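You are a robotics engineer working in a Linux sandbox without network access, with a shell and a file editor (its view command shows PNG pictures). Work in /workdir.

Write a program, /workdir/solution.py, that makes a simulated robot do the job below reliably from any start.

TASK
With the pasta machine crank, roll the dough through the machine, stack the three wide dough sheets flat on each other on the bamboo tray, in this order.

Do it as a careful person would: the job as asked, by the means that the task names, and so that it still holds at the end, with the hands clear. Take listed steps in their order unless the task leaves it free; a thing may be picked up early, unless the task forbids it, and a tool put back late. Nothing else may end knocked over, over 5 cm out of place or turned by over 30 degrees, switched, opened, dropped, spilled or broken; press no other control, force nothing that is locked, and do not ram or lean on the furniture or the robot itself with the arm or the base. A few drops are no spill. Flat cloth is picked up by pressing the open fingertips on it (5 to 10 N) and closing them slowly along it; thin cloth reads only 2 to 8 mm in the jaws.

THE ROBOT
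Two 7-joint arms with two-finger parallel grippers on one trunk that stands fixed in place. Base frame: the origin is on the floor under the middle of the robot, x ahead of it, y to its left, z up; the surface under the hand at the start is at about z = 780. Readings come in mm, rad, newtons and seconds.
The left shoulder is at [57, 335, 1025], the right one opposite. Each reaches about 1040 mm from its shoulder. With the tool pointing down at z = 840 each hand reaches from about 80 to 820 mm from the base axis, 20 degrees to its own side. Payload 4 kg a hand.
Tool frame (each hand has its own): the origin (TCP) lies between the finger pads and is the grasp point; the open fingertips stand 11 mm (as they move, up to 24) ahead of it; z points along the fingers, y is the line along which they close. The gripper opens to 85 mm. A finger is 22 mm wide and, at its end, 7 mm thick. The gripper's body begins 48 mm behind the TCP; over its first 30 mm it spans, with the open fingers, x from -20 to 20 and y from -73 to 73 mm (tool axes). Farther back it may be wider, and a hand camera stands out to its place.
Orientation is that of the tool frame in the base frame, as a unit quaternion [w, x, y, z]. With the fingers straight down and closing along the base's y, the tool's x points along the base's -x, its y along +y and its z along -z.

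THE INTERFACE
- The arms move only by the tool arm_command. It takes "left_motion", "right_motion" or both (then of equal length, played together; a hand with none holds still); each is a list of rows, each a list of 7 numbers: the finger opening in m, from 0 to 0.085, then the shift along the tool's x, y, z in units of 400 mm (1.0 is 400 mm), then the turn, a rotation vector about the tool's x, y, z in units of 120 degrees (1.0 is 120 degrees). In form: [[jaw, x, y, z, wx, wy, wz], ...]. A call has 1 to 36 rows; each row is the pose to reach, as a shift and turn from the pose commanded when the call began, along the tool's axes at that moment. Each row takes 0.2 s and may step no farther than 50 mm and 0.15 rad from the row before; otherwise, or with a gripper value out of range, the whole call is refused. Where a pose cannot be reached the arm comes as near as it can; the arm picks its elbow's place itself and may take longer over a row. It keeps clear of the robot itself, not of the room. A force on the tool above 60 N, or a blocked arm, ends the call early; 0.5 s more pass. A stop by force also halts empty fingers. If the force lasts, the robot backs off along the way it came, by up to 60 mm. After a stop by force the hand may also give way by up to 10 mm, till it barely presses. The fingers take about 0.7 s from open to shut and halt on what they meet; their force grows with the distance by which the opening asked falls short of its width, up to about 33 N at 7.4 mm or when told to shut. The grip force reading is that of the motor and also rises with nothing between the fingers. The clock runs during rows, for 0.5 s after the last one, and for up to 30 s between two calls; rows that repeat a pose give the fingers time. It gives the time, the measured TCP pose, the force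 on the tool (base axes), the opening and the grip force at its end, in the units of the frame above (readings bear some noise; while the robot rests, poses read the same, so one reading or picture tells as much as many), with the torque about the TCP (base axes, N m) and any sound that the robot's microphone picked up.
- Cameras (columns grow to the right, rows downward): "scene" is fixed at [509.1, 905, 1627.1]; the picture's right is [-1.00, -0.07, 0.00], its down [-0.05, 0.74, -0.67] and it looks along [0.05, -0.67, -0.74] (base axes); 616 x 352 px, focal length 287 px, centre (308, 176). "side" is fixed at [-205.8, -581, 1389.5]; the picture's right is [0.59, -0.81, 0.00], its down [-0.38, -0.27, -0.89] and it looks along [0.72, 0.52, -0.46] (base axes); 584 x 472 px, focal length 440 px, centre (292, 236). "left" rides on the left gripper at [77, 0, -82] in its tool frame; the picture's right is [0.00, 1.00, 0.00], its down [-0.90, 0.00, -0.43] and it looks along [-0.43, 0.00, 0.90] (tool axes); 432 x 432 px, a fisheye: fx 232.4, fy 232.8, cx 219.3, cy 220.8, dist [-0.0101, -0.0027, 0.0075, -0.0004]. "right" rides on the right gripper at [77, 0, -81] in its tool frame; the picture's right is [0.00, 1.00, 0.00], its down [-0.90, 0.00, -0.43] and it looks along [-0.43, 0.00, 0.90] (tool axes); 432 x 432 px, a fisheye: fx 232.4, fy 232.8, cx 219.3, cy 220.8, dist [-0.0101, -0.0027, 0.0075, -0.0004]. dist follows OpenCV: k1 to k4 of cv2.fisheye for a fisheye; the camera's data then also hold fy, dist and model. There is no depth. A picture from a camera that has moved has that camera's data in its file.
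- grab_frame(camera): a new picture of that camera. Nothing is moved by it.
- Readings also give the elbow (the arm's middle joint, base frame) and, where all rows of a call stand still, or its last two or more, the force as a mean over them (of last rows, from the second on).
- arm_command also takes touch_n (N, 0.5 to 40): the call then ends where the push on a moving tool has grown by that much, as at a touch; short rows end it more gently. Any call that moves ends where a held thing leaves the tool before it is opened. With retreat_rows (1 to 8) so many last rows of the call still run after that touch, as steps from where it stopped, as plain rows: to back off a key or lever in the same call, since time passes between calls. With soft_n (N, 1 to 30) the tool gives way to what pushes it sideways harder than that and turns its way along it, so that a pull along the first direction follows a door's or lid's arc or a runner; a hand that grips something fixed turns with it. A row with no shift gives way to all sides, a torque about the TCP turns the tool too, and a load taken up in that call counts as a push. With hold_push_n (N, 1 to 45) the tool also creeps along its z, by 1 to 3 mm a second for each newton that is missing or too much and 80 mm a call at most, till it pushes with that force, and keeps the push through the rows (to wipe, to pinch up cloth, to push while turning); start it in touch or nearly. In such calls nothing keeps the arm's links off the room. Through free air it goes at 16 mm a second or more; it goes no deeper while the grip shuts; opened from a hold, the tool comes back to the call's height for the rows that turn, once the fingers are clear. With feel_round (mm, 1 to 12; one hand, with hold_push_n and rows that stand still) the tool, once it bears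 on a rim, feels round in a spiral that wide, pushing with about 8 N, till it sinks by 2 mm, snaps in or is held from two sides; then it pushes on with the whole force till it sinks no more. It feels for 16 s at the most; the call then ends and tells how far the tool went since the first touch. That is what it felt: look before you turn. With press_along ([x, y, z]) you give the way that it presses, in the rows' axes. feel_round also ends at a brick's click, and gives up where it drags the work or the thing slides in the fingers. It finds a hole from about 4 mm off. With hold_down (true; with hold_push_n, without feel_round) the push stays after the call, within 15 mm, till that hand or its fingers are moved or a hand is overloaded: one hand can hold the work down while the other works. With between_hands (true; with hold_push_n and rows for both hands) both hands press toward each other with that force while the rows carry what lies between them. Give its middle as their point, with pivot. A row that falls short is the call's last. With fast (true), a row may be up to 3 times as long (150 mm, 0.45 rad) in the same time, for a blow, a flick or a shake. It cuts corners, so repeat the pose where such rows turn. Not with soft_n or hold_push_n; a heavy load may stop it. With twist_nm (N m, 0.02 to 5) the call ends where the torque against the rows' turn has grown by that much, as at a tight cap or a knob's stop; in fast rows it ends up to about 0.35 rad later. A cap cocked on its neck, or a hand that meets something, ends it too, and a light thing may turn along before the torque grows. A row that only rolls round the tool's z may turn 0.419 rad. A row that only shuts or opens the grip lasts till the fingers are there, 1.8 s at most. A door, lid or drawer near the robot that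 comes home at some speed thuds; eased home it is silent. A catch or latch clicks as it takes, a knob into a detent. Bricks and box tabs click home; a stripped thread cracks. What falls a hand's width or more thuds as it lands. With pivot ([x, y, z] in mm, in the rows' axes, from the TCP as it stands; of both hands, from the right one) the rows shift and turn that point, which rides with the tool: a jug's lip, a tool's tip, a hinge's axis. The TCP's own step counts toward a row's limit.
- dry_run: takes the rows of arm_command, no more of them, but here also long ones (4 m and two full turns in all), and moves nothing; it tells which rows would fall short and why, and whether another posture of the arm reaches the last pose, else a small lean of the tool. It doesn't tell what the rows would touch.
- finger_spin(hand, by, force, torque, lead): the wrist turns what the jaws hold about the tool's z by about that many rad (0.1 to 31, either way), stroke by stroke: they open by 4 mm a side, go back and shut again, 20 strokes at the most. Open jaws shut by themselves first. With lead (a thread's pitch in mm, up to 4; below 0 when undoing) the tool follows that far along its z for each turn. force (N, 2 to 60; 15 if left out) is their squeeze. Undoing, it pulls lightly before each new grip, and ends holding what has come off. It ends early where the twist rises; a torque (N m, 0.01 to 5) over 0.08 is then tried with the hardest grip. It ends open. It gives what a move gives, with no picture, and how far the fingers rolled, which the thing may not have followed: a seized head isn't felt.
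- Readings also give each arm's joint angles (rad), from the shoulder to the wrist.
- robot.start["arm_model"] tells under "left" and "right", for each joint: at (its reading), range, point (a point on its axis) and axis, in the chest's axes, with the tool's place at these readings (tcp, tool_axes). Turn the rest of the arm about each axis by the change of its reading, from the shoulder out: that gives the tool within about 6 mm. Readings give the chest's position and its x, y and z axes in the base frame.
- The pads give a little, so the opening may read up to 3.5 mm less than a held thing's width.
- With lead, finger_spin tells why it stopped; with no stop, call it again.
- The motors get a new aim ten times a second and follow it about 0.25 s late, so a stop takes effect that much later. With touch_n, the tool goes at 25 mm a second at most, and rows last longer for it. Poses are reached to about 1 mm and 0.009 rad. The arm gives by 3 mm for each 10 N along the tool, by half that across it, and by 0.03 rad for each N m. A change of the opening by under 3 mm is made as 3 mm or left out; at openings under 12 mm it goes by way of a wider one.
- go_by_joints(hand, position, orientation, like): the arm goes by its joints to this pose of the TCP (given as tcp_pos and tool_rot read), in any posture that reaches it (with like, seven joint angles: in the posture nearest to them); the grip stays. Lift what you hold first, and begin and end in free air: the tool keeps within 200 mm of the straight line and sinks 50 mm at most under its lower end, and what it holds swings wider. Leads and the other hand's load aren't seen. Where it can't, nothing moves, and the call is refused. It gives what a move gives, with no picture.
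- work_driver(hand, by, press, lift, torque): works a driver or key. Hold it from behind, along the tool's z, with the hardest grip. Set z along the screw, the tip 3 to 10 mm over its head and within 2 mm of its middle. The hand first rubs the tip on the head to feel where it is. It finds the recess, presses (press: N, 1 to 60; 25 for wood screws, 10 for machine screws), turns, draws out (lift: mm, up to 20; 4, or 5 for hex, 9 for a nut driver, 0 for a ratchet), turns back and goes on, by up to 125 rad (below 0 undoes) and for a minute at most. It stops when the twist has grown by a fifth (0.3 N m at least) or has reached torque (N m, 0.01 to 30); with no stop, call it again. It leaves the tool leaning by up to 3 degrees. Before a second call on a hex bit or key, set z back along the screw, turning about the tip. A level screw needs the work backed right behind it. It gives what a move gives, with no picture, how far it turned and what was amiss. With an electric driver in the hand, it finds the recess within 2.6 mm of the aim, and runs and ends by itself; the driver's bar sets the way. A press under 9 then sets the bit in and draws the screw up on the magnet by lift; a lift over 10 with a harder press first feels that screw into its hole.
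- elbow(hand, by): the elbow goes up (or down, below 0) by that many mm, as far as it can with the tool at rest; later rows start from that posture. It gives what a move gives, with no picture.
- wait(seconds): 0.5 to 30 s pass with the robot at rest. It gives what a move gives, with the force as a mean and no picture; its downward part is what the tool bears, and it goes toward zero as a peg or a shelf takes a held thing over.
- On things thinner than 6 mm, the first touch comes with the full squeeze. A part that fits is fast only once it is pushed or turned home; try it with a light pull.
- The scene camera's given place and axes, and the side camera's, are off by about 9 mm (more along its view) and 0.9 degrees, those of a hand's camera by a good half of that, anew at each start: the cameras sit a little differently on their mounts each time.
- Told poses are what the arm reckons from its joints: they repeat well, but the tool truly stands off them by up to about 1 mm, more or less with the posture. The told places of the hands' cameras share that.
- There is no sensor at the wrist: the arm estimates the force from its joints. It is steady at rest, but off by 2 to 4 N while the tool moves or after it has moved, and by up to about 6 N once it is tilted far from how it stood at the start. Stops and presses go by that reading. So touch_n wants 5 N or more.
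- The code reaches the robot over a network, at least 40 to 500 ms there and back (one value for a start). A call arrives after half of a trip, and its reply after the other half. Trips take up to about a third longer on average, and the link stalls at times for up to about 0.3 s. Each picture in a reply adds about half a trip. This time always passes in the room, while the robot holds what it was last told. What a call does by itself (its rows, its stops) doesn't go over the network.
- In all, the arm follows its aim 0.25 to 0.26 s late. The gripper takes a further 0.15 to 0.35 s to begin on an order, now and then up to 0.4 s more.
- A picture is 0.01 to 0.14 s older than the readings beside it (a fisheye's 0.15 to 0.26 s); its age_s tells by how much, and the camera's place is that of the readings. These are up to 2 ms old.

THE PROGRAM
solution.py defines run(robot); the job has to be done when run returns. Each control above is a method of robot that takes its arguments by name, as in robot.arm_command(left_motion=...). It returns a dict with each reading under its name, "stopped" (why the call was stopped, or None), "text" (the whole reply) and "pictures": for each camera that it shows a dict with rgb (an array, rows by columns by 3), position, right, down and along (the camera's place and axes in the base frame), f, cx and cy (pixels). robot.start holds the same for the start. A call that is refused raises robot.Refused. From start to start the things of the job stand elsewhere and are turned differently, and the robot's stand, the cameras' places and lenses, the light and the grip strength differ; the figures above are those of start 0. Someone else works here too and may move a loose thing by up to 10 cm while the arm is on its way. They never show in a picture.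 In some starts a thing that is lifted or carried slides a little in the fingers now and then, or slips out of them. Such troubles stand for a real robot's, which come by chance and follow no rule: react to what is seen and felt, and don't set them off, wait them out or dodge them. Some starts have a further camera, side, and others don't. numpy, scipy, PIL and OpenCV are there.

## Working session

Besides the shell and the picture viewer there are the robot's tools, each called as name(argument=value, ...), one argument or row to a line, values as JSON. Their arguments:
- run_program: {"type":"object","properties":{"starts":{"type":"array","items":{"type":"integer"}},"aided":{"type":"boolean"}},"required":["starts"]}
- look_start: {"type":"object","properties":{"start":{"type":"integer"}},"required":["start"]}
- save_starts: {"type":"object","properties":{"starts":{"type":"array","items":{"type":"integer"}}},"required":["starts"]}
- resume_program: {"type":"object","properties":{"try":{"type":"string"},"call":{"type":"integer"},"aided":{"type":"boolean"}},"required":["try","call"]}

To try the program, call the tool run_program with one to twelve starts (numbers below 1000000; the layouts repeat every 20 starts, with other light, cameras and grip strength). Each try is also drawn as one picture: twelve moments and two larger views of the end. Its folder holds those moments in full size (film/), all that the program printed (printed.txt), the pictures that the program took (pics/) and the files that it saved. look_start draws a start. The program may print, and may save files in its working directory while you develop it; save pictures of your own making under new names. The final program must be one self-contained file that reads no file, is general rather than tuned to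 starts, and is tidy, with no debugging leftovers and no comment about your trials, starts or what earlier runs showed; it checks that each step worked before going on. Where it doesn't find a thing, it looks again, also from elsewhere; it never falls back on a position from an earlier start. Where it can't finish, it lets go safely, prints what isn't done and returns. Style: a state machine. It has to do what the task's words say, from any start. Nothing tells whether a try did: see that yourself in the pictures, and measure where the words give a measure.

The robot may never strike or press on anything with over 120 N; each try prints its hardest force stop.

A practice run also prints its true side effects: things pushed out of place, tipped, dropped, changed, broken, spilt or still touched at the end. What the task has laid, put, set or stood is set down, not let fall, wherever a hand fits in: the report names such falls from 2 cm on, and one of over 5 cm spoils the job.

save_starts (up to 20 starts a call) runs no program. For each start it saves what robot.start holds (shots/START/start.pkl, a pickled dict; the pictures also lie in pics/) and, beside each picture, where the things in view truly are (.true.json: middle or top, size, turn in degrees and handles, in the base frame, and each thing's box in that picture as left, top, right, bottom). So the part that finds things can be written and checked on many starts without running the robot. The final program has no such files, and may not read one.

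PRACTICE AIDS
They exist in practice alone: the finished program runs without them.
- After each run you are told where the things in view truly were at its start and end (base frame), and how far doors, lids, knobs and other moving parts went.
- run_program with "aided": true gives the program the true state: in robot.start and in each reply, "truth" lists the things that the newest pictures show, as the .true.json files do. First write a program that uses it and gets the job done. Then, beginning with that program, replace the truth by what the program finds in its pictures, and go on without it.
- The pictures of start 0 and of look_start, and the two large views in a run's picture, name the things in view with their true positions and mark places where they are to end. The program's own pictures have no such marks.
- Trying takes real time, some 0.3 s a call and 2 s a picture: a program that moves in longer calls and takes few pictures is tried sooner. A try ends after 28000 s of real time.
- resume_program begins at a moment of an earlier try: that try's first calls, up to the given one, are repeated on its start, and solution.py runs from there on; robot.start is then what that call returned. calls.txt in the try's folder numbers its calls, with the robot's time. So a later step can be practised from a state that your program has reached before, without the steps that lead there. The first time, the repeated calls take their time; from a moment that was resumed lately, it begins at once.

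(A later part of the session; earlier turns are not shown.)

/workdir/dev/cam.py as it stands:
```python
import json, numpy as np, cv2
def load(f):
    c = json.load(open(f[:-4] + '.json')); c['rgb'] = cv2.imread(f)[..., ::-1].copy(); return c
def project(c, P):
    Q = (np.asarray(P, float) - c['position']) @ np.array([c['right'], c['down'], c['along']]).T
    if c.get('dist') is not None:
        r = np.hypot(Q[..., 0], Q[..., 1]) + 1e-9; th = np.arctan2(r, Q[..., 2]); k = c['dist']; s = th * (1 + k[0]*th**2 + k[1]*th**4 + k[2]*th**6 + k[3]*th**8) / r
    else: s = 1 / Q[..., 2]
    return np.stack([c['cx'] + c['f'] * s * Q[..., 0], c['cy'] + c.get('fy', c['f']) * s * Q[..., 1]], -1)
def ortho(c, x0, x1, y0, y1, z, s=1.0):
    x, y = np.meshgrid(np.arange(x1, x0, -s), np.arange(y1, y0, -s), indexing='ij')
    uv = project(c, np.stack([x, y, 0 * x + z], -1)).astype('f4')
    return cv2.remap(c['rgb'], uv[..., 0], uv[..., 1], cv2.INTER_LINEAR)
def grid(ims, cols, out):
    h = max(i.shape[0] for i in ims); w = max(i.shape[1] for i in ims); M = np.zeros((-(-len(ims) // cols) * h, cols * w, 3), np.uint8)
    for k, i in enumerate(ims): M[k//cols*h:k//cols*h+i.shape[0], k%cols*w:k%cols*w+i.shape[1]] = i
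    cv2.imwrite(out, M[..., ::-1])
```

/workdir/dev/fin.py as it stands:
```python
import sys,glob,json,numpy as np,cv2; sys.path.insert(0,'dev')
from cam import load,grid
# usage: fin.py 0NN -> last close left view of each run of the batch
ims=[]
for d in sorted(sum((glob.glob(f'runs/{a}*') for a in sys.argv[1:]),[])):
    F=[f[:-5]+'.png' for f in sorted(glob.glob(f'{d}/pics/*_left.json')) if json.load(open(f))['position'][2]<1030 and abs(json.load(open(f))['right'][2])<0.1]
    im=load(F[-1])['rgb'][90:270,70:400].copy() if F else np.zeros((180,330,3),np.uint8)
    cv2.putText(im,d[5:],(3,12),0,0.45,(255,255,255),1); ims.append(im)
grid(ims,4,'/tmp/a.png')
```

run_program(
  starts=[130,131,132,133,134,135,136,137,138,139,145,149],
)

```text
start 130: the program ran to its end; ended at 380 s after 170 calls; force stops 0; side effects: none; picture: runs/041_start130/film.png
truly, at the start (base frame, mm): pasta machine crank middle [503.0, -445.0, 871.0], turned to -0.0 degrees (shut 0.0, open 360.0); flattened dough piece middle [532.0, -497.0, 901.0]; dough sheet middle [804.0, -226.0, 782.0]; dough sheet middle [740.0, -236.0, 782.0]; dough sheet middle [676.0, -235.0, 782.0]; bamboo tray middle [733.0, 463.0, 796.0], turned -90.0 degrees; dough lump middle [616.0, 124.0, 827.0]; floury dough bowl middle [608.0, 108.0, 827.0], turned -90.0 degrees; purple spatula middle [522.0, -246.0, 784.0], turned -151.0 degrees; plain roller middle [566.0, -498.0, 880.0], turned to -0.0 degrees (shut 0.0, open 360.0); left wide noodle roller middle [563.0, -550.0, 887.0], turned to 0.0 degrees (shut 0.0, open 360.0); thickness dial middle [668.0, -486.0, 880.0], turned to 45.0 degrees (shut 0.0, open 270.0); right wide noodle roller middle [562.0, -567.0, 887.0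], turned to 0.0 degrees (shut 0.0, open 360.0); left fine noodle roller middle [561.0, -585.0, 887.0], turned to 0.0 degrees (shut 0.0, open 360.0); right fine noodle roller middle [560.0, -602.0, 887.0], turned to 0.0 degrees (shut 0.0, open 360.0); baking powder lid middle [750.0, -535.0, 884.0], turned 100.0 degrees
truly, at the end (base frame, mm): pasta machine crank middle [503.0, -445.0, 872.0], turned to 720.8 degrees (shut 0.0, open 360.0); flattened dough piece middle [541.0, -412.0, 789.0]; dough sheet middle [618.0, 406.0, 799.0]; dough sheet middle [610.0, 395.0, 796.0]; dough sheet middle [611.0, 398.0, 792.0]; bamboo tray middle [733.0, 463.0, 796.0], turned -90.0 degrees; thickness dial middle [668.0, -486.0, 880.0], turned to 45.0 degrees (shut 0.0, open 270.0); pepper packet middle [813.0, -476.0, 820.0]; dried celery packet middle [771.0, -482.0, 807.0]; purple spatula middle [522.0, -246.0, 784.0], turned -151.0 degrees; baking powder lid middle [750.0, -535.0, 884.0], turned 100.0 degrees; margarine lid middle [865.0, -513.0, 866.0], turned -65.0 degrees; dough ball middle [864.0, -43.0, 795.0]; baking powder tub middle [750.0, -535.0, 835.0], turned 100.0 degrees; plain roller middle [566.0, -498.0, 880.0], turned to 720.8 degrees (shut 0.0, open 360.0); margarine tub middle [865.0, -513.0, 826.0], turned -65.0 degrees
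truly, parts that move: pasta machine crank turns from 0 (shut) to 360 (open) degrees: -0 at the start, -0 to 720.8 on the way, 720.8 at the end; plain roller turns from 0 (shut) to 360 (open) degrees: -0 at the start, -0 to 720.8 on the way, 720.8 at the end; left wide noodle roller turns from 0 (shut) to 360 (open) degrees: 0 at the start, 0 to 0 on the way, 0 at the end; thickness dial turns from 0 (shut) to 270 (open) degrees: 45 at the start, 44.9 to 45 on the way, 45 at the end; right wide noodle roller turns from 0 (shut) to 360 (open) degrees: 0 at the start, 0 to 0 on the way, 0 at the end; left fine noodle roller turns from 0 (shut) to 360 (open) degrees: 0 at the start, 0 to 0 on the way, 0 at the end; right fine noodle roller turns from 0 (shut) to 360 (open) degrees: 0 at the start, 0 to 0 on the way, 0 at the end
The dough is rolled and the sheets are stacked.

start 131: the program ran to its end; ended at 350 s after 160 calls; force stops 0; side effects: none; picture: runs/041_start131/film.png
truly, at the start (base frame, mm): pasta machine crank middle [503.0, -495.0, 871.0], turned to -0.0 degrees (shut 0.0, open 360.0); flattened dough piece middle [532.0, -547.0, 901.0]; dough sheet middle [804.0, -276.0, 782.0]; dough sheet middle [740.0, -286.0, 782.0]; dough sheet middle [676.0, -285.0, 782.0]; bamboo tray middle [712.0, 429.0, 796.0], turned -86.0 degrees; purple spatula middle [522.0, -296.0, 784.0], turned -151.0 degrees; plain roller middle [566.0, -548.0, 880.0], turned to -0.0 degrees (shut 0.0, open 360.0); dough lump middle [616.0, 74.0, 827.0]; floury dough bowl middle [608.0, 58.0, 827.0], turned -90.0 degrees; left wide noodle roller middle [563.0, -600.0, 887.0], turned to 0.0 degrees (shut 0.0, open 360.0); thickness dial middle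 [668.0, -536.0, 880.0], turned to 45.0 degrees (shut 0.0, open 270.0); right wide noodle roller middle [562.0, -617.0, 887.0], turned to 0.0 degrees (shut 0.0, open 360.0); left fine noodle roller middle [561.0, -635.0, 887.0], turned to 0.0 degrees (shut 0.0, open 360.0); right fine noodle roller middle [560.0, -652.0, 887.0], turned to 0.0 degrees (shut 0.0, open 360.0); baking powder lid middle [750.0, -585.0, 884.0], turned 100.0 degrees
truly, at the end (base frame, mm): pasta machine crank middle [503.0, -495.0, 871.0], turned to 720.5 degrees (shut 0.0, open 360.0); flattened dough piece middle [541.0, -462.0, 789.0]; dough sheet middle [625.0, 395.0, 799.0]; dough sheet middle [616.0, 380.0, 796.0]; dough sheet middle [622.0, 388.0, 792.0]; bamboo tray middle [712.0, 429.0, 796.0], turned -86.0 degrees; thickness dial middle [668.0, -536.0, 880.0], turned to 45.0 degrees (shut 0.0, open 270.0); pepper packet middle [813.0, -526.0, 820.0]; purple spatula middle [522.0, -296.0, 784.0], turned -151.0 degrees; baking powder lid middle [750.0, -585.0, 884.0], turned 100.0 degrees; margarine lid middle [865.0, -563.0, 866.0], turned -65.0 degrees; dough ball middle [864.0, -93.0, 795.0]; baking powder tub middle [750.0, -585.0, 835.0], turned 100.0 degrees; plain roller middle [566.0, -548.0, 880.0], turned to 720.5 degrees (shut 0.0, open 360.0); margarine tub middle [865.0, -563.0, 826.0], turned -65.0 degrees; blue plastic basin middle [814.0, -586.0, 829.0], turned -90.0 degrees
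truly, parts that move: pasta machine crank turns from 0 (shut) to 360 (open) degrees: -0 at the start, -0 to 720.5 on the way, 720.5 at the end; plain roller turns from 0 (shut) to 360 (open) degrees: -0 at the start, -0 to 720.5 on the way, 720.5 at the end; left wide noodle roller turns from 0 (shut) to 360 (open) degrees: 0 at the start, 0 to 0 on the way, 0 at the end; thickness dial turns from 0 (shut) to 270 (open) degrees: 45 at the start, 44.9 to 45 on the way, 45 at the end; right wide noodle roller turns from 0 (shut) to 360 (open) degrees: 0 at the start, 0 to 0 on the way, 0 at the end; left fine noodle roller turns from 0 (shut) to 360 (open) degrees: 0 at the start, 0 to 0 on the way, 0 at the end; right fine noodle roller turns from 0 (shut) to 360 (open) degrees: 0 at the start, 0 to 0 on the way, 0 at the end
The dough is rolled and the sheets are stacked.

start 132: the program ran to its end; ended at 398 s after 158 calls; force stops 0; side effects: none; picture: runs/041_start132/film.png
truly, at the start (base frame, mm): pasta machine crank middle [503.0, -495.0, 871.0], turned to -0.0 degrees (shut 0.0, open 360.0); flattened dough piece middle [532.0, -547.0, 901.0]; dough sheet middle [804.0, -276.0, 782.0]; dough sheet middle [740.0, -286.0, 782.0]; dough sheet middle [676.0, -285.0, 782.0]; bamboo tray middle [695.0, 449.0, 796.0], turned -97.0 degrees; purple spatula middle [522.0, -296.0, 784.0], turned -151.0 degrees; dough lump middle [616.0, 74.0, 827.0]; floury dough bowl middle [608.0, 58.0, 827.0], turned -90.0 degrees; plain roller middle [566.0, -548.0, 880.0], turned to -0.0 degrees (shut 0.0, open 360.0); thickness dial middle [668.0, -536.0, 880.0], turned to 45.0 degrees (shut 0.0, open 270.0); left wide noodle roller middle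 [563.0, -600.0, 887.0], turned to 0.0 degrees (shut 0.0, open 360.0); right wide noodle roller middle [562.0, -617.0, 887.0], turned to 0.0 degrees (shut 0.0, open 360.0); left fine noodle roller middle [561.0, -635.0, 887.0], turned to 0.0 degrees (shut 0.0, open 360.0); right fine noodle roller middle [560.0, -652.0, 887.0], turned to 0.0 degrees (shut 0.0, open 360.0)
truly, at the end (base frame, mm): pasta machine crank middle [503.0, -495.0, 871.0], turned to 720.0 degrees (shut 0.0, open 360.0); flattened dough piece middle [541.0, -462.0, 789.0]; dough sheet middle [574.0, 433.0, 798.0]; dough sheet middle [567.0, 418.0, 795.0]; dough sheet middle [569.0, 428.0, 792.0]; bamboo tray middle [695.0, 449.0, 796.0], turned -97.0 degrees; thickness dial middle [668.0, -536.0, 880.0], turned to 45.0 degrees (shut 0.0, open 270.0); pepper packet middle [813.0, -526.0, 820.0]; purple spatula middle [522.0, -296.0, 784.0], turned -151.0 degrees; baking powder lid middle [750.0, -585.0, 884.0], turned 100.0 degrees; margarine lid middle [865.0, -563.0, 866.0], turned -65.0 degrees; dough ball middle [864.0, -93.0, 795.0]; baking powder tub middle [750.0, -585.0, 835.0], turned 100.0 degrees; plain roller middle [566.0, -548.0, 880.0], turned to 720.0 degrees (shut 0.0, open 360.0); margarine tub middle [865.0, -563.0, 826.0], turned -65.0 degrees; blue plastic basin middle [814.0, -586.0, 829.0], turned -90.0 degrees
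truly, parts that move: pasta machine crank turns from 0 (shut) to 360 (open) degrees: -0 at the start, -0 to 720 on the way, 720 at the end; plain roller turns from 0 (shut) to 360 (open) degrees: -0 at the start, -0 to 720 on the way, 720 at the end; thickness dial turns from 0 (shut) to 270 (open) degrees: 45 at the start, 44.9 to 45 on the way, 45 at the end; left wide noodle roller turns from 0 (shut) to 360 (open) degrees: 0 at the start, 0 to 0 on the way, 0 at the end; right wide noodle roller turns from 0 (shut) to 360 (open) degrees: 0 at the start, 0 to 0 on the way, 0 at the end; left fine noodle roller turns from 0 (shut) to 360 (open) degrees: 0 at the start, 0 to 0 on the way, 0 at the end; right fine noodle roller turns from 0 (shut) to 360 (open) degrees: 0 at the start, 0 to 0 on the way, 0 at the end
The dough is rolled and the sheets are stacked.

start 133: the program ran to its end; ended at 339 s after 161 calls; force stops 0; side effects: none; picture: runs/041_start133/film.png
truly, at the start (base frame, mm): pasta machine crank middle [503.0, -495.0, 871.0], turned to -0.0 degrees (shut 0.0, open 360.0); flattened dough piece middle [532.0, -547.0, 901.0]; dough sheet middle [804.0, -276.0, 782.0]; dough sheet middle [740.0, -285.0, 782.0]; dough sheet middle [676.0, -285.0, 782.0]; bamboo tray middle [705.0, 461.0, 796.0], turned -91.0 degrees; dough lump middle [616.0, 74.0, 827.0]; floury dough bowl middle [608.0, 58.0, 827.0], turned -90.0 degrees; purple spatula middle [522.0, -296.0, 784.0], turned -151.0 degrees; dough ball middle [797.0, 105.0, 797.0]; dough ball middle [811.0, 57.0, 797.0]; dough ball middle [853.0, 111.0, 796.0]; dough ball middle [859.0, 55.0, 795.0]; rested dough strip middle [829.0, 318.0, 791.0], its own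 corners [[747.0, 337.0, 791.0], [746.0, 309.0, 791.0], [911.0, 299.0, 790.0], [912.0, 328.0, 791.0]], 100% lying open; dough ball middle [867.0, 9.0, 797.0]; plain roller middle [566.0, -548.0, 880.0], turned to -0.0 degrees (shut 0.0, open 360.0)
truly, at the end (base frame, mm): pasta machine crank middle [503.0, -495.0, 871.0], turned to 719.1 degrees (shut 0.0, open 360.0); flattened dough piece middle [541.0, -462.0, 789.0]; dough sheet middle [598.0, 415.0, 799.0]; dough sheet middle [592.0, 406.0, 795.0]; dough sheet middle [590.0, 407.0, 792.0]; bamboo tray middle [705.0, 461.0, 796.0], turned -91.0 degrees; thickness dial middle [668.0, -536.0, 880.0], turned to 45.0 degrees (shut 0.0, open 270.0); pepper packet middle [813.0, -526.0, 820.0]; purple spatula middle [522.0, -296.0, 784.0], turned -151.0 degrees; baking powder lid middle [750.0, -585.0, 884.0], turned 100.0 degrees; margarine lid middle [865.0, -562.0, 866.0], turned -65.0 degrees; dough ball middle [864.0, -93.0, 795.0]; baking powder tub middle [750.0, -585.0, 835.0], turned 100.0 degrees; plain roller middle [566.0, -548.0, 880.0], turned to 719.1 degrees (shut 0.0, open 360.0); margarine tub middle [865.0, -562.0, 826.0], turned -65.0 degrees; blue plastic basin middle [814.0, -586.0, 829.0], turned -90.0 degrees
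truly, parts that move: pasta machine crank turns from 0 (shut) to 360 (open) degrees: -0 at the start, -0 to 719.2 on the way, 719.1 at the end; plain roller turns from 0 (shut) to 360 (open) degrees: -0 at the start, -0 to 719.2 on the way, 719.1 at the end; left wide noodle roller turns from 0 (shut) to 360 (open) degrees: 0 at the start, 0 to 0 on the way, 0 at the end; right wide noodle roller turns from 0 (shut) to 360 (open) degrees: 0 at the start, 0 to 0 on the way, 0 at the end; left fine noodle roller turns from 0 (shut) to 360 (open) degrees: 0 at the start, 0 to 0 on the way, 0 at the end; right fine noodle roller turns from 0 (shut) to 360 (open) degrees: 0 at the start, 0 to 0 on the way, 0 at the end; thickness dial turns from 0 (shut) to 270 (open) degrees: 45 at the start, 44.9 to 45 on the way, 45 at the end
The dough is rolled and the sheets are stacked.

start 134: the program ran to its end; ended at 409 s after 160 calls; force stops 0; side effects: none; picture: runs/041_start134/film.png
truly, at the start (base frame, mm): pasta machine crank middle [503.0, -495.0, 871.0], turned to -0.0 degrees (shut 0.0, open 360.0); flattened dough piece middle [532.0, -547.0, 901.0]; dough sheet middle [804.0, -276.0, 782.0]; dough sheet middle [740.0, -286.0, 782.0]; dough sheet middle [676.0, -285.0, 782.0]; bamboo tray middle [684.0, 471.0, 796.0], turned -92.0 degrees; purple spatula middle [522.0, -296.0, 784.0], turned -151.0 degrees; dough lump middle [616.0, 74.0, 827.0]; floury dough bowl middle [608.0, 58.0, 827.0], turned -90.0 degrees; plain roller middle [566.0, -548.0, 880.0], turned to -0.0 degrees (shut 0.0, open 360.0); thickness dial middle [668.0, -536.0, 880.0], turned to 45.0 degrees (shut 0.0, open 270.0); left wide noodle roller middle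 [563.0, -600.0, 887.0], turned to 0.0 degrees (shut 0.0, open 360.0); right wide noodle roller middle [562.0, -617.0, 887.0], turned to 0.0 degrees (shut 0.0, open 360.0); left fine noodle roller middle [561.0, -635.0, 887.0], turned to 0.0 degrees (shut 0.0, open 360.0)
truly, at the end (base frame, mm): pasta machine crank middle [503.0, -495.0, 871.0], turned to 719.8 degrees (shut 0.0, open 360.0); flattened dough piece middle [541.0, -461.0, 789.0]; dough sheet middle [582.0, 434.0, 798.0]; dough sheet middle [573.0, 421.0, 795.0]; dough sheet middle [583.0, 429.0, 792.0]; bamboo tray middle [684.0, 471.0, 796.0], turned -92.0 degrees; thickness dial middle [668.0, -536.0, 880.0], turned to 45.0 degrees (shut 0.0, open 270.0); pepper packet middle [813.0, -526.0, 820.0]; dried celery packet middle [771.0, -532.0, 807.0]; purple spatula middle [522.0, -296.0, 784.0], turned -151.0 degrees; baking powder lid middle [750.0, -585.0, 884.0], turned 100.0 degrees; margarine lid middle [865.0, -563.0, 866.0], turned -65.0 degrees; dough ball middle [864.0, -93.0, 795.0]; baking powder tub middle [750.0, -585.0, 835.0], turned 100.0 degrees; plain roller middle [566.0, -548.0, 880.0], turned to 719.8 degrees (shut 0.0, open 360.0); margarine tub middle [865.0, -563.0, 826.0], turned -65.0 degrees
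truly, parts that move: pasta machine crank turns from 0 (shut) to 360 (open) degrees: -0 at the start, -0 to 719.8 on the way, 719.8 at the end; plain roller turns from 0 (shut) to 360 (open) degrees: -0 at the start, -0 to 719.8 on the way, 719.8 at the end; thickness dial turns from 0 (shut) to 270 (open) degrees: 45 at the start, 44.9 to 45 on the way, 45 at the end; left wide noodle roller turns from 0 (shut) to 360 (open) degrees: 0 at the start, 0 to 0 on the way, 0 at the end; right wide noodle roller turns from 0 (shut) to 360 (open) degrees: 0 at the start, 0 to 0 on the way, 0 at the end; left fine noodle roller turns from 0 (shut) to 360 (open) degrees: 0 at the start, 0 to 0 on the way, 0 at the end; right fine noodle roller turns from 0 (shut) to 360 (open) degrees: 0 at the start, 0 to 0 on the way, 0 at the end
The dough is rolled and the sheets are stacked.

start 135: the program ran to its end; ended at 415 s after 176 calls; force stops 0; side effects: none; picture: runs/041_start135/film.png
truly, at the start (base frame, mm): pasta machine crank middle [503.0, -495.0, 871.0], turned to -0.0 degrees (shut 0.0, open 360.0); flattened dough piece middle [532.0, -547.0, 901.0]; dough sheet middle [804.0, -276.0, 782.0]; dough sheet middle [740.0, -285.0, 782.0]; dough sheet middle [676.0, -285.0, 782.0]; bamboo tray middle [723.0, 479.0, 796.0], turned -90.0 degrees; dough lump middle [616.0, 74.0, 827.0]; floury dough bowl middle [608.0, 58.0, 827.0], turned -90.0 degrees; purple spatula middle [522.0, -296.0, 784.0], turned -151.0 degrees; plain roller middle [566.0, -548.0, 880.0], turned to -0.0 degrees (shut 0.0, open 360.0)
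truly, at the end (base frame, mm): pasta machine crank middle [503.0, -495.0, 872.0], turned to 720.8 degrees (shut 0.0, open 360.0); flattened dough piece middle [541.0, -461.0, 789.0]; dough sheet middle [571.0, 425.0, 801.0]; dough sheet middle [597.0, 421.0, 795.0]; dough sheet middle [595.0, 424.0, 792.0]; bamboo tray middle [723.0, 479.0, 796.0], turned -90.0 degrees; thickness dial middle [668.0, -536.0, 880.0], turned to 45.0 degrees (shut 0.0, open 270.0); pepper packet middle [813.0, -526.0, 820.0]; purple spatula middle [522.0, -296.0, 784.0], turned -151.0 degrees; baking powder lid middle [750.0, -585.0, 884.0], turned 100.0 degrees; margarine lid middle [865.0, -562.0, 866.0], turned -65.0 degrees; dough ball middle [864.0, -93.0, 795.0]; baking powder tub middle [750.0, -585.0, 835.0], turned 100.0 degrees; plain roller middle [566.0, -548.0, 880.0], turned to 720.8 degrees (shut 0.0, open 360.0); margarine tub middle [865.0, -562.0, 826.0], turned -65.0 degrees; blue plastic basin middle [814.0, -586.0, 829.0], turned -90.0 degrees
truly, parts that move: pasta machine crank turns from 0 (shut) to 360 (open) degrees: -0 at the start, -0 to 720.8 on the way, 720.8 at the end; plain roller turns from 0 (shut) to 360 (open) degrees: -0 at the start, -0 to 720.8 on the way, 720.8 at the end; right wide noodle roller turns from 0 (shut) to 360 (open) degrees: 0 at the start, 0 to 0 on the way, 0 at the end; left fine noodle roller turns from 0 (shut) to 360 (open) degrees: 0 at the start, 0 to 0 on the way, 0 at the end; right fine noodle roller turns from 0 (shut) to 360 (open) degrees: 0 at the start, 0 to 0 on the way, 0 at the end; thickness dial turns from 0 (shut) to 270 (open) degrees: 45 at the start, 44.9 to 45 on the way, 45 at the end; left wide noodle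 roller turns from 0 (shut) to 360 (open) degrees: 0 at the start, 0 to 0 on the way, 0 at the end
The dough is rolled and the sheets are stacked.

start 136: the program ran to its end; ended at 348 s after 158 calls; force stops 0; side effects: none; picture: runs/041_start136/film.png
truly, at the start (base frame, mm): pasta machine crank middle [503.0, -495.0, 871.0], turned to -0.0 degrees (shut 0.0, open 360.0); flattened dough piece middle [532.0, -547.0, 901.0]; dough sheet middle [804.0, -276.0, 782.0]; dough sheet middle [740.0, -286.0, 782.0]; dough sheet middle [676.0, -285.0, 782.0]; bamboo tray middle [662.0, 468.0, 796.0], turned -88.0 degrees; dough lump middle [616.0, 74.0, 827.0]; floury dough bowl middle [608.0, 58.0, 827.0], turned -90.0 degrees; purple spatula middle [522.0, -296.0, 784.0], turned -151.0 degrees; plain roller middle [566.0, -548.0, 880.0], turned to -0.0 degrees (shut 0.0, open 360.0)
truly, at the end (base frame, mm): pasta machine crank middle [503.0, -495.0, 872.0], turned to 721.3 degrees (shut 0.0, open 360.0); flattened dough piece middle [542.0, -461.0, 789.0]; dough sheet middle [554.0, 445.0, 800.0]; dough sheet middle [557.0, 435.0, 795.0]; dough sheet middle [558.0, 439.0, 792.0]; bamboo tray middle [662.0, 468.0, 796.0], turned -88.0 degrees; thickness dial middle [668.0, -536.0, 880.0], turned to 45.0 degrees (shut 0.0, open 270.0); pepper packet middle [813.0, -526.0, 820.0]; purple spatula middle [522.0, -296.0, 784.0], turned -151.0 degrees; baking powder lid middle [750.0, -585.0, 884.0], turned 100.0 degrees; margarine lid middle [865.0, -563.0, 866.0], turned -65.0 degrees; baking powder tub middle [750.0, -585.0, 835.0], turned 100.0 degrees; dough ball middle [864.0, -93.0, 795.0]; plain roller middle [566.0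, -548.0, 880.0], turned to 721.3 degrees (shut 0.0, open 360.0); margarine tub middle [865.0, -563.0, 826.0], turned -65.0 degrees; blue plastic basin middle [814.0, -586.0, 829.0], turned -90.0 degrees
truly, parts that move: pasta machine crank turns from 0 (shut) to 360 (open) degrees: -0 at the start, -0 to 721.3 on the way, 721.3 at the end; plain roller turns from 0 (shut) to 360 (open) degrees: -0 at the start, -0 to 721.3 on the way, 721.3 at the end; left wide noodle roller turns from 0 (shut) to 360 (open) degrees: 0 at the start, 0 to 0 on the way, 0 at the end; right wide noodle roller turns from 0 (shut) to 360 (open) degrees: 0 at the start, 0 to 0 on the way, 0 at the end; left fine noodle roller turns from 0 (shut) to 360 (open) degrees: 0 at the start, 0 to 0 on the way, 0 at the end; right fine noodle roller turns from 0 (shut) to 360 (open) degrees: 0 at the start, 0 to 0 on the way, 0 at the end; thickness dial turns from 0 (shut) to 270 (open) degrees: 45 at the start, 44.9 to 45 on the way, 45 at the end
The dough is rolled and the sheets are stacked.

start 137: the program ran to its end; ended at 372 s after 177 calls; force stops 0; side effects: none; picture: runs/041_start137/film.png
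truly, at the start (base frame, mm): pasta machine crank middle [503.0, -495.0, 871.0], turned to -0.0 degrees (shut 0.0, open 360.0); flattened dough piece middle [532.0, -547.0, 901.0]; dough sheet middle [804.0, -276.0, 782.0]; dough sheet middle [740.0, -286.0, 782.0]; dough sheet middle [676.0, -285.0, 782.0]; bamboo tray middle [705.0, 456.0, 796.0], turned -95.0 degrees; dough lump middle [616.0, 74.0, 827.0]; floury dough bowl middle [608.0, 58.0, 827.0], turned -90.0 degrees; purple spatula middle [522.0, -296.0, 784.0], turned -151.0 degrees; dough ball middle [797.0, 105.0, 797.0]
truly, at the end (base frame, mm): pasta machine crank middle [503.0, -495.0, 872.0], turned to 721.3 degrees (shut 0.0, open 360.0); flattened dough piece middle [542.0, -462.0, 789.0]; dough sheet middle [584.0, 422.0, 799.0]; dough sheet middle [579.0, 410.0, 795.0]; dough sheet middle [592.0, 416.0, 792.0]; bamboo tray middle [705.0, 456.0, 796.0], turned -95.0 degrees; thickness dial middle [668.0, -536.0, 880.0], turned to 45.0 degrees (shut 0.0, open 270.0); pepper packet middle [813.0, -526.0, 820.0]; purple spatula middle [522.0, -296.0, 784.0], turned -151.0 degrees; baking powder lid middle [750.0, -585.0, 884.0], turned 100.0 degrees; margarine lid middle [865.0, -563.0, 866.0], turned -65.0 degrees; dough ball middle [864.0, -93.0, 795.0]; baking powder tub middle [750.0, -585.0, 835.0], turned 100.0 degrees; plain roller middle [566.0, -548.0, 880.0], turned to 721.3 degrees (shut 0.0, open 360.0); margarine tub middle [865.0, -563.0, 826.0], turned -65.0 degrees; blue plastic basin middle [814.0, -586.0, 829.0], turned -90.0 degrees
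truly, parts that move: pasta machine crank turns from 0 (shut) to 360 (open) degrees: -0 at the start, -0 to 721.3 on the way, 721.3 at the end; plain roller turns from 0 (shut) to 360 (open) degrees: -0 at the start, -0 to 721.3 on the way, 721.3 at the end; left wide noodle roller turns from 0 (shut) to 360 (open) degrees: 0 at the start, 0 to 0 on the way, 0 at the end; right wide noodle roller turns from 0 (shut) to 360 (open) degrees: 0 at the start, 0 to 0 on the way, 0 at the end; left fine noodle roller turns from 0 (shut) to 360 (open) degrees: 0 at the start, 0 to 0 on the way, 0 at the end; right fine noodle roller turns from 0 (shut) to 360 (open) degrees: 0 at the start, 0 to 0 on the way, 0 at the end; thickness dial turns from 0 (shut) to 270 (open) degrees: 45 at the start, 44.9 to 45 on the way, 45 at the end
The dough is rolled and the sheets are stacked.

start 138: the program ran to its end; ended at 378 s after 163 calls; force stops 0; side effects: none; picture: runs/041_start138/film.png
truly, at the start (base frame, mm): pasta machine crank middle [503.0, -595.0, 871.0], turned to -0.0 degrees (shut 0.0, open 360.0); flattened dough piece middle [532.0, -647.0, 901.0]; dough sheet middle [804.0, -376.0, 782.0]; dough sheet middle [740.0, -386.0, 782.0]; dough sheet middle [676.0, -385.0, 782.0]; bamboo tray middle [680.0, 353.0, 796.0], turned -87.0 degrees; dough lump middle [616.0, -26.0, 827.0]; floury dough bowl middle [608.0, -42.0, 827.0], turned -90.0 degrees; purple spatula middle [522.0, -396.0, 784.0], turned -151.0 degrees; plain roller middle [566.0, -648.0, 880.0], turned to -0.0 degrees (shut 0.0, open 360.0)
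truly, at the end (base frame, mm): pasta machine crank middle [503.0, -595.0, 871.0], turned to 720.7 degrees (shut 0.0, open 360.0); flattened dough piece middle [541.0, -561.0, 789.0]; dough sheet middle [592.0, 317.0, 799.0]; dough sheet middle [588.0, 309.0, 796.0]; dough sheet middle [579.0, 305.0, 792.0]; bamboo tray middle [680.0, 353.0, 796.0], turned -87.0 degrees; thickness dial middle [668.0, -636.0, 880.0], turned to 45.0 degrees (shut 0.0, open 270.0); pepper packet middle [813.0, -626.0, 820.0]; purple spatula middle [522.0, -396.0, 784.0], turned -151.0 degrees; baking powder lid middle [750.0, -685.0, 884.0], turned 100.0 degrees; dough ball middle [864.0, -193.0, 795.0]; margarine lid middle [865.0, -663.0, 866.0], turned -65.0 degrees; baking powder tub middle [750.0, -685.0, 835.0], turned 100.0 degrees; plain roller middle [566.0, -648.0, 880.0], turned to 720.7 degrees (shut 0.0, open 360.0); margarine tub middle [865.0, -663.0, 826.0], turned -65.0 degrees; dough ball middle [910.0, -185.0, 795.0]
truly, parts that move: pasta machine crank turns from 0 (shut) to 360 (open) degrees: -0 at the start, -0 to 720.7 on the way, 720.7 at the end; plain roller turns from 0 (shut) to 360 (open) degrees: -0 at the start, -0 to 720.7 on the way, 720.7 at the end; right wide noodle roller turns from 0 (shut) to 360 (open) degrees: 0 at the start, 0 to 0 on the way, 0 at the end; left fine noodle roller turns from 0 (shut) to 360 (open) degrees: 0 at the start, 0 to 0 on the way, 0 at the end; right fine noodle roller turns from 0 (shut) to 360 (open) degrees: 0 at the start, 0 to 0 on the way, 0 at the end; thickness dial turns from 0 (shut) to 270 (open) degrees: 45 at the start, 44.9 to 45 on the way, 45 at the end; left wide noodle roller turns from 0 (shut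) to 360 (open) degrees: 0 at the start, 0 to 0 on the way, 0 at the end
The dough is rolled and the sheets are stacked.

start 139: the program ran to its end; ended at 358 s after 175 calls; force stops 0; side effects: none; picture: runs/041_start139/film.png
truly, at the start (base frame, mm): pasta machine crank middle [503.0, -495.0, 871.0], turned to -0.0 degrees (shut 0.0, open 360.0); flattened dough piece middle [532.0, -547.0, 901.0]; dough sheet middle [804.0, -276.0, 782.0]; dough sheet middle [740.0, -286.0, 782.0]; dough sheet middle [676.0, -285.0, 782.0]; bamboo tray middle [712.0, 433.0, 796.0], turned -86.0 degrees; purple spatula middle [522.0, -296.0, 784.0], turned -151.0 degrees; plain roller middle [566.0, -548.0, 880.0], turned to -0.0 degrees (shut 0.0, open 360.0); dough lump middle [616.0, 74.0, 827.0]; floury dough bowl middle [608.0, 58.0, 827.0], turned -90.0 degrees; left wide noodle roller middle [563.0, -600.0, 887.0], turned to 0.0 degrees (shut 0.0, open 360.0); thickness dial middle [668.0, -536.0, 880.0], turned to 45.0 degrees (shut 0.0, open 270.0); right wide noodle roller middle [562.0, -617.0, 887.0], turned to 0.0 degrees (shut 0.0, open 360.0); left fine noodle roller middle [561.0, -635.0, 887.0], turned to 0.0 degrees (shut 0.0, open 360.0); right fine noodle roller middle [560.0, -652.0, 887.0], turned to 0.0 degrees (shut 0.0, open 360.0)
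truly, at the end (base frame, mm): pasta machine crank middle [503.0, -495.0, 871.0], turned to 719.7 degrees (shut 0.0, open 360.0); flattened dough piece middle [541.0, -463.0, 789.0]; dough sheet middle [631.0, 389.0, 799.0]; dough sheet middle [625.0, 375.0, 795.0]; dough sheet middle [618.0, 378.0, 792.0]; bamboo tray middle [712.0, 433.0, 796.0], turned -86.0 degrees; thickness dial middle [668.0, -536.0, 880.0], turned to 45.0 degrees (shut 0.0, open 270.0); pepper packet middle [813.0, -526.0, 820.0]; purple spatula middle [522.0, -296.0, 784.0], turned -151.0 degrees; dried celery packet middle [771.0, -532.0, 807.0]; baking powder lid middle [750.0, -585.0, 884.0], turned 100.0 degrees; dough ball middle [864.0, -93.0, 795.0]; margarine lid middle [865.0, -563.0, 866.0], turned -65.0 degrees; baking powder tub middle [750.0, -585.0, 835.0], turned 100.0 degrees; plain roller middle [566.0, -548.0, 880.0], turned to 719.7 degrees (shut 0.0, open 360.0); margarine tub middle [865.0, -563.0, 826.0], turned -65.0 degrees
truly, parts that move: pasta machine crank turns from 0 (shut) to 360 (open) degrees: -0 at the start, -0 to 719.7 on the way, 719.7 at the end; plain roller turns from 0 (shut) to 360 (open) degrees: -0 at the start, -0 to 719.7 on the way, 719.7 at the end; left wide noodle roller turns from 0 (shut) to 360 (open) degrees: 0 at the start, 0 to 0 on the way, 0 at the end; thickness dial turns from 0 (shut) to 270 (open) degrees: 45 at the start, 44.9 to 45 on the way, 45 at the end; right wide noodle roller turns from 0 (shut) to 360 (open) degrees: 0 at the start, 0 to 0 on the way, 0 at the end; left fine noodle roller turns from 0 (shut) to 360 (open) degrees: 0 at the start, 0 to 0 on the way, 0 at the end; right fine noodle roller turns from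 0 (shut) to 360 (open) degrees: 0 at the start, 0 to 0 on the way, 0 at the end
The dough is rolled and the sheets are stacked.

start 145: the program ran to its end; ended at 512 s after 214 calls; force stops 0; side effects: none; picture: runs/041_start145/film.png
truly, at the start (base frame, mm): pasta machine crank middle [503.0, -595.0, 871.0], turned to -0.0 degrees (shut 0.0, open 360.0); flattened dough piece middle [532.0, -647.0, 901.0]; dough sheet middle [804.0, -376.0, 782.0]; dough sheet middle [740.0, -385.0, 782.0]; dough sheet middle [676.0, -385.0, 782.0]; bamboo tray middle [678.0, 338.0, 796.0], turned -87.0 degrees; purple spatula middle [522.0, -396.0, 784.0], turned -151.0 degrees; dough lump middle [616.0, -26.0, 827.0]; floury dough bowl middle [608.0, -42.0, 827.0], turned -90.0 degrees; plain roller middle [566.0, -648.0, 880.0], turned to -0.0 degrees (shut 0.0, open 360.0); thickness dial middle [668.0, -636.0, 880.0], turned to 45.0 degrees (shut 0.0, open 270.0); left wide noodle roller middle [563.0, -699.0, 887.0], turned to 0.0 degrees (shut 0.0, open 360.0); right wide noodle roller middle [562.0, -716.0, 887.0], turned to 0.0 degrees (shut 0.0, open 360.0); left fine noodle roller middle [561.0, -735.0, 887.0], turned to 0.0 degrees (shut 0.0, open 360.0); right fine noodle roller middle [560.0, -752.0, 887.0], turned to 0.0 degrees (shut 0.0, open 360.0)
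truly, at the end (base frame, mm): pasta machine crank middle [503.0, -595.0, 871.0], turned to 720.5 degrees (shut 0.0, open 360.0); flattened dough piece middle [541.0, -561.0, 789.0]; dough sheet middle [594.0, 306.0, 798.0]; dough sheet middle [588.0, 299.0, 795.0]; dough sheet middle [579.0, 291.0, 792.0]; bamboo tray middle [678.0, 338.0, 796.0], turned -87.0 degrees; thickness dial middle [668.0, -636.0, 880.0], turned to 45.0 degrees (shut 0.0, open 270.0); pepper packet middle [813.0, -626.0, 820.0]; baking powder lid middle [750.0, -685.0, 884.0], turned 100.0 degrees; purple spatula middle [522.0, -396.0, 784.0], turned -151.0 degrees; margarine lid middle [865.0, -662.0, 866.0], turned -65.0 degrees; baking powder tub middle [750.0, -685.0, 835.0], turned 100.0 degrees; dough ball middle [864.0, -193.0, 795.0]; margarine tub middle [865.0, -662.0, 826.0], turned -65.0 degrees; plain roller middle [566.0, -648.0, 880.0], turned to 720.5 degrees (shut 0.0, open 360.0); blue plastic basin middle [814.0, -686.0, 829.0], turned -90.0 degrees
truly, parts that move: pasta machine crank turns from 0 (shut) to 360 (open) degrees: -0 at the start, -0 to 720.5 on the way, 720.5 at the end; plain roller turns from 0 (shut) to 360 (open) degrees: -0 at the start, -0 to 720.5 on the way, 720.5 at the end; thickness dial turns from 0 (shut) to 270 (open) degrees: 45 at the start, 44.9 to 45 on the way, 45 at the end; left wide noodle roller turns from 0 (shut) to 360 (open) degrees: 0 at the start, 0 to 0 on the way, 0 at the end; right wide noodle roller turns from 0 (shut) to 360 (open) degrees: 0 at the start, 0 to 0 on the way, 0 at the end; left fine noodle roller turns from 0 (shut) to 360 (open) degrees: 0 at the start, 0 to 0 on the way, 0 at the end; right fine noodle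 roller turns from 0 (shut) to 360 (open) degrees: 0 at the start, 0 to 0 on the way, 0 at the end
The dough is rolled and the sheets are stacked.

start 149: the program ran to its end; ended at 359 s after 164 calls; force stops 0; side effects: none; picture: runs/041_start149/film.png
truly, at the start (base frame, mm): pasta machine crank middle [503.0, -395.0, 871.0], turned to -0.0 degrees (shut 0.0, open 360.0); flattened dough piece middle [532.0, -447.0, 901.0]; dough sheet middle [804.0, -176.0, 782.0]; dough sheet middle [740.0, -186.0, 782.0]; dough sheet middle [676.0, -185.0, 782.0]; bamboo tray middle [672.0, 536.0, 796.0], turned -86.0 degrees; purple spatula middle [522.0, -196.0, 784.0], turned -151.0 degrees; plain roller middle [566.0, -448.0, 880.0], turned to -0.0 degrees (shut 0.0, open 360.0); thickness dial middle [668.0, -436.0, 880.0], turned to 45.0 degrees (shut 0.0, open 270.0); left wide noodle roller middle [563.0, -500.0, 887.0], turned to 0.0 degrees (shut 0.0, open 360.0); right wide noodle roller middle [562.0, -517.0, 887.0], turned to 0.0 degrees (shut 0.0, open 360.0); left fine noodle roller middle [561.0, -535.0, 887.0], turned to 0.0 degrees (shut 0.0, open 360.0); right fine noodle roller middle [560.0, -552.0, 887.0], turned to 0.0 degrees (shut 0.0, open 360.0); dough lump middle [616.0, 174.0, 827.0]; floury dough bowl middle [608.0, 158.0, 827.0], turned -90.0 degrees; baking powder lid middle [750.0, -485.0, 884.0], turned 100.0 degrees
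truly, at the end (base frame, mm): pasta machine crank middle [503.0, -395.0, 871.0], turned to 719.0 degrees (shut 0.0, open 360.0); flattened dough piece middle [541.0, -363.0, 789.0]; dough sheet middle [553.0, 475.0, 799.0]; dough sheet middle [552.0, 462.0, 796.0]; dough sheet middle [555.0, 459.0, 792.0]; bamboo tray middle [672.0, 536.0, 796.0], turned -86.0 degrees; thickness dial middle [668.0, -436.0, 880.0], turned to 45.0 degrees (shut 0.0, open 270.0); pepper packet middle [813.0, -426.0, 820.0]; dried celery packet middle [771.0, -432.0, 807.0]; purple spatula middle [522.0, -196.0, 784.0], turned -151.0 degrees; baking powder lid middle [750.0, -485.0, 884.0], turned 100.0 degrees; margarine lid middle [865.0, -463.0, 866.0], turned -65.0 degrees; dough ball middle [864.0, 7.0, 795.0]; baking powder tub middle [750.0, -485.0, 835.0], turned 100.0 degrees; plain roller middle [566.0, -448.0, 880.0], turned to 719.0 degrees (shut 0.0, open 360.0); margarine tub middle [865.0, -463.0, 826.0], turned -65.0 degrees
truly, parts that move: pasta machine crank turns from 0 (shut) to 360 (open) degrees: -0 at the start, -0 to 719 on the way, 719 at the end; plain roller turns from 0 (shut) to 360 (open) degrees: -0 at the start, -0 to 719 on the way, 719 at the end; thickness dial turns from 0 (shut) to 270 (open) degrees: 45 at the start, 44.9 to 45 on the way, 45 at the end; left wide noodle roller turns from 0 (shut) to 360 (open) degrees: 0 at the start, 0 to 0 on the way, 0 at the end; right wide noodle roller turns from 0 (shut) to 360 (open) degrees: 0 at the start, 0 to 0 on the way, 0 at the end; left fine noodle roller turns from 0 (shut) to 360 (open) degrees: 0 at the start, 0 to 0 on the way, 0 at the end; right fine noodle roller turns from 0 (shut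) to 360 (open) degrees: 0 at the start, 0 to 0 on the way, 0 at the end
The dough is rolled and the sheets are stacked.
```

```bash
cd /workdir; python3 dev/fin.py 041; for n in 130 135 136 137 139 145; do echo -n "$n: "; ls runs/041_start$n/pics/*.png | xargs -n1 basename | sed 's/.png//; s/_right/R/; s/_left/L/' | tail -n +12 | tr '\n' ' '; echo; done
```

```text
130: 095_scene 097L 101R 103R 110L 112L 127L 135L 137R 139R 146L 148L 163L 170L 172R 174R 181L 183L 197L 204L 
135: 095_scene 097L 101R 103R 110L 112L 123L 130L 133R 135R 141L 144L 154L 161L 163R 165R 172L 174L 184L 194L 204L 211L 
136: 095_scene 097L 101R 103R 110L 112L 123L 130L 133R 135R 141L 144L 154L 161L 163R 165R 172L 174L 184L 191L 
137: 094_scene 096L 100R 102R 109L 111L 123R 128L 130L 141L 148L 150R 152R 159L 161L 171L 178L 180R 183R 189L 191L 204L 211L 
139: 094_scene 097L 101R 103R 110L 112L 127L 135L 137R 139R 145L 148L 164L 172L 174R 176R 182L 185L 202L 209L 
145: 099_scene 101L 105R 107R 114L 116L 133R 138L 140L 153R 157L 159L 170L 180L 190L 197L 199R 202R 208L 210L 220L 227L 230R 232R 238L 240L 250L 257L 
```

View /tmp/a.png

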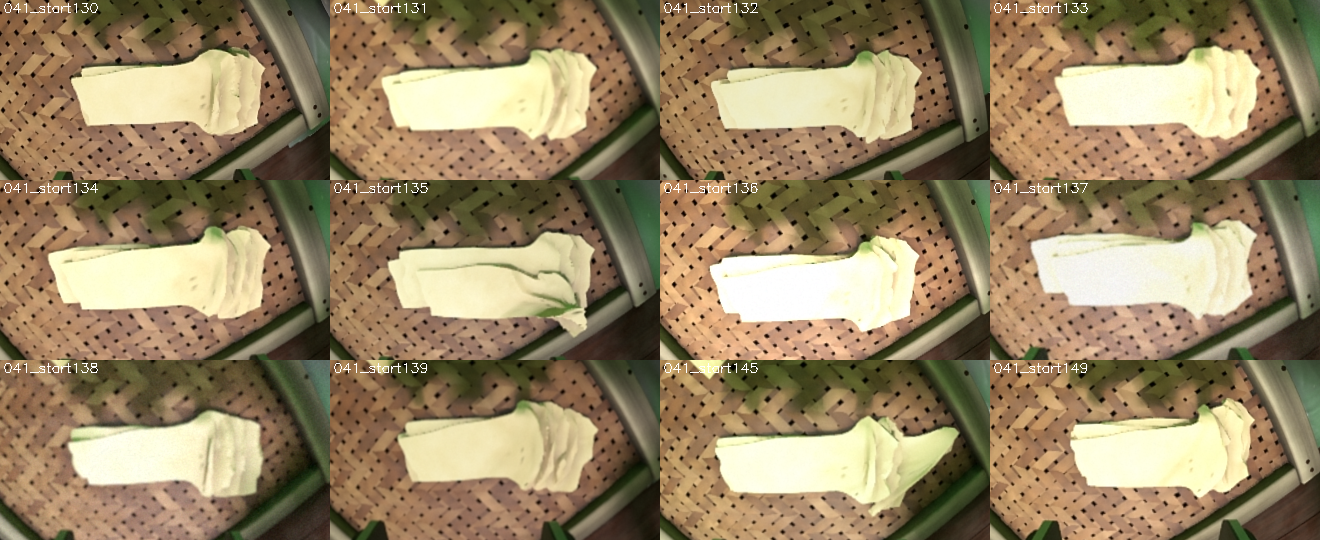

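```bash
cd /workdir && python3 - <<'EOF'
import sys; sys.path.insert(0,'dev')
from cam import *
ims=[]
for d,N in (('041_start135',(184,194,204)),('041_start145',(170,180,190)),('037_start101',(192,202,212))):
    for n in N:
        c=load(f'runs/{d}/pics/{n}_left.png'); im=cv2.resize(c['rgb'][70:230,262:432],None,fx=2.2,fy=2.2,interpolation=cv2.INTER_CUBIC); cv2.putText(im,f'{d[-3:]} {n}',(3,14),0,0.5,(255,255,255),1); ims.append(im)
grid(ims,3,'/tmp/a.png')
EOF
for n in 135 145; do tail -n +$([ $n = 135 ] && echo 141 || echo 84) runs/041_start$n/calls.txt | head -72 | awk '{printf "%s:%s%s ", $1,$2,($4=="grab_frame"?"G":"")}'; echo; done
```

```text
141:329.8 142:330.0G 143:331.5 144:332.9 145:334.4 146:337.4 147:344.0 148:347.8 149:349.1 150:352.0 151:352.3G 152:355.8 153:358.7 154:360.3 155:362.6 156:363.6 157:365.9 158:368.7 159:371.5 160:371.7G 161:375.2 162:378.4 163:379.9 164:382.5 165:383.5 166:386.1 167:388.7 168:391.4 169:391.7G 170:398.6 171:401.4 172:405.1 173:408.7 174:412.5 175:412.7G 176:415.2 
84:209.6 85:210.9 86:211.4G 87:214.4 88:214.8G 89:216.6 90:218.5 91:221.3 92:223.1 93:224.7 94:226.2 95:228.0 96:229.5 97:231.5 98:232.9 99:235.1 100:236.8 101:238.8 102:240.3 103:240.8G 104:243.6 105:245.8 106:249.5 107:250.0G 108:251.5 109:252.0G 110:253.4 111:255.0 112:256.7 113:259.9 114:261.1 115:262.2 116:265.2 117:267.0 118:268.7 119:270.3 120:270.7G 121:273.8 122:275.9 123:279.1 124:279.5G 125:281.1 126:281.6G 127:282.9 128:285.0 129:286.8 130:289.9 131:297.3 132:301.2 133:303.4 134:306.2 135:306.6G 136:311.3 137:314.3 138:316.1 139:318.5 140:319.8 141:322.6 142:325.2 143:328.8 144:329.3G 145:333.8 146:336.8 147:338.6 148:341.6 149:342.8 150:345.5 151:348.1 152:351.8 153:352.3G 154:358.5 155:361.5 
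```

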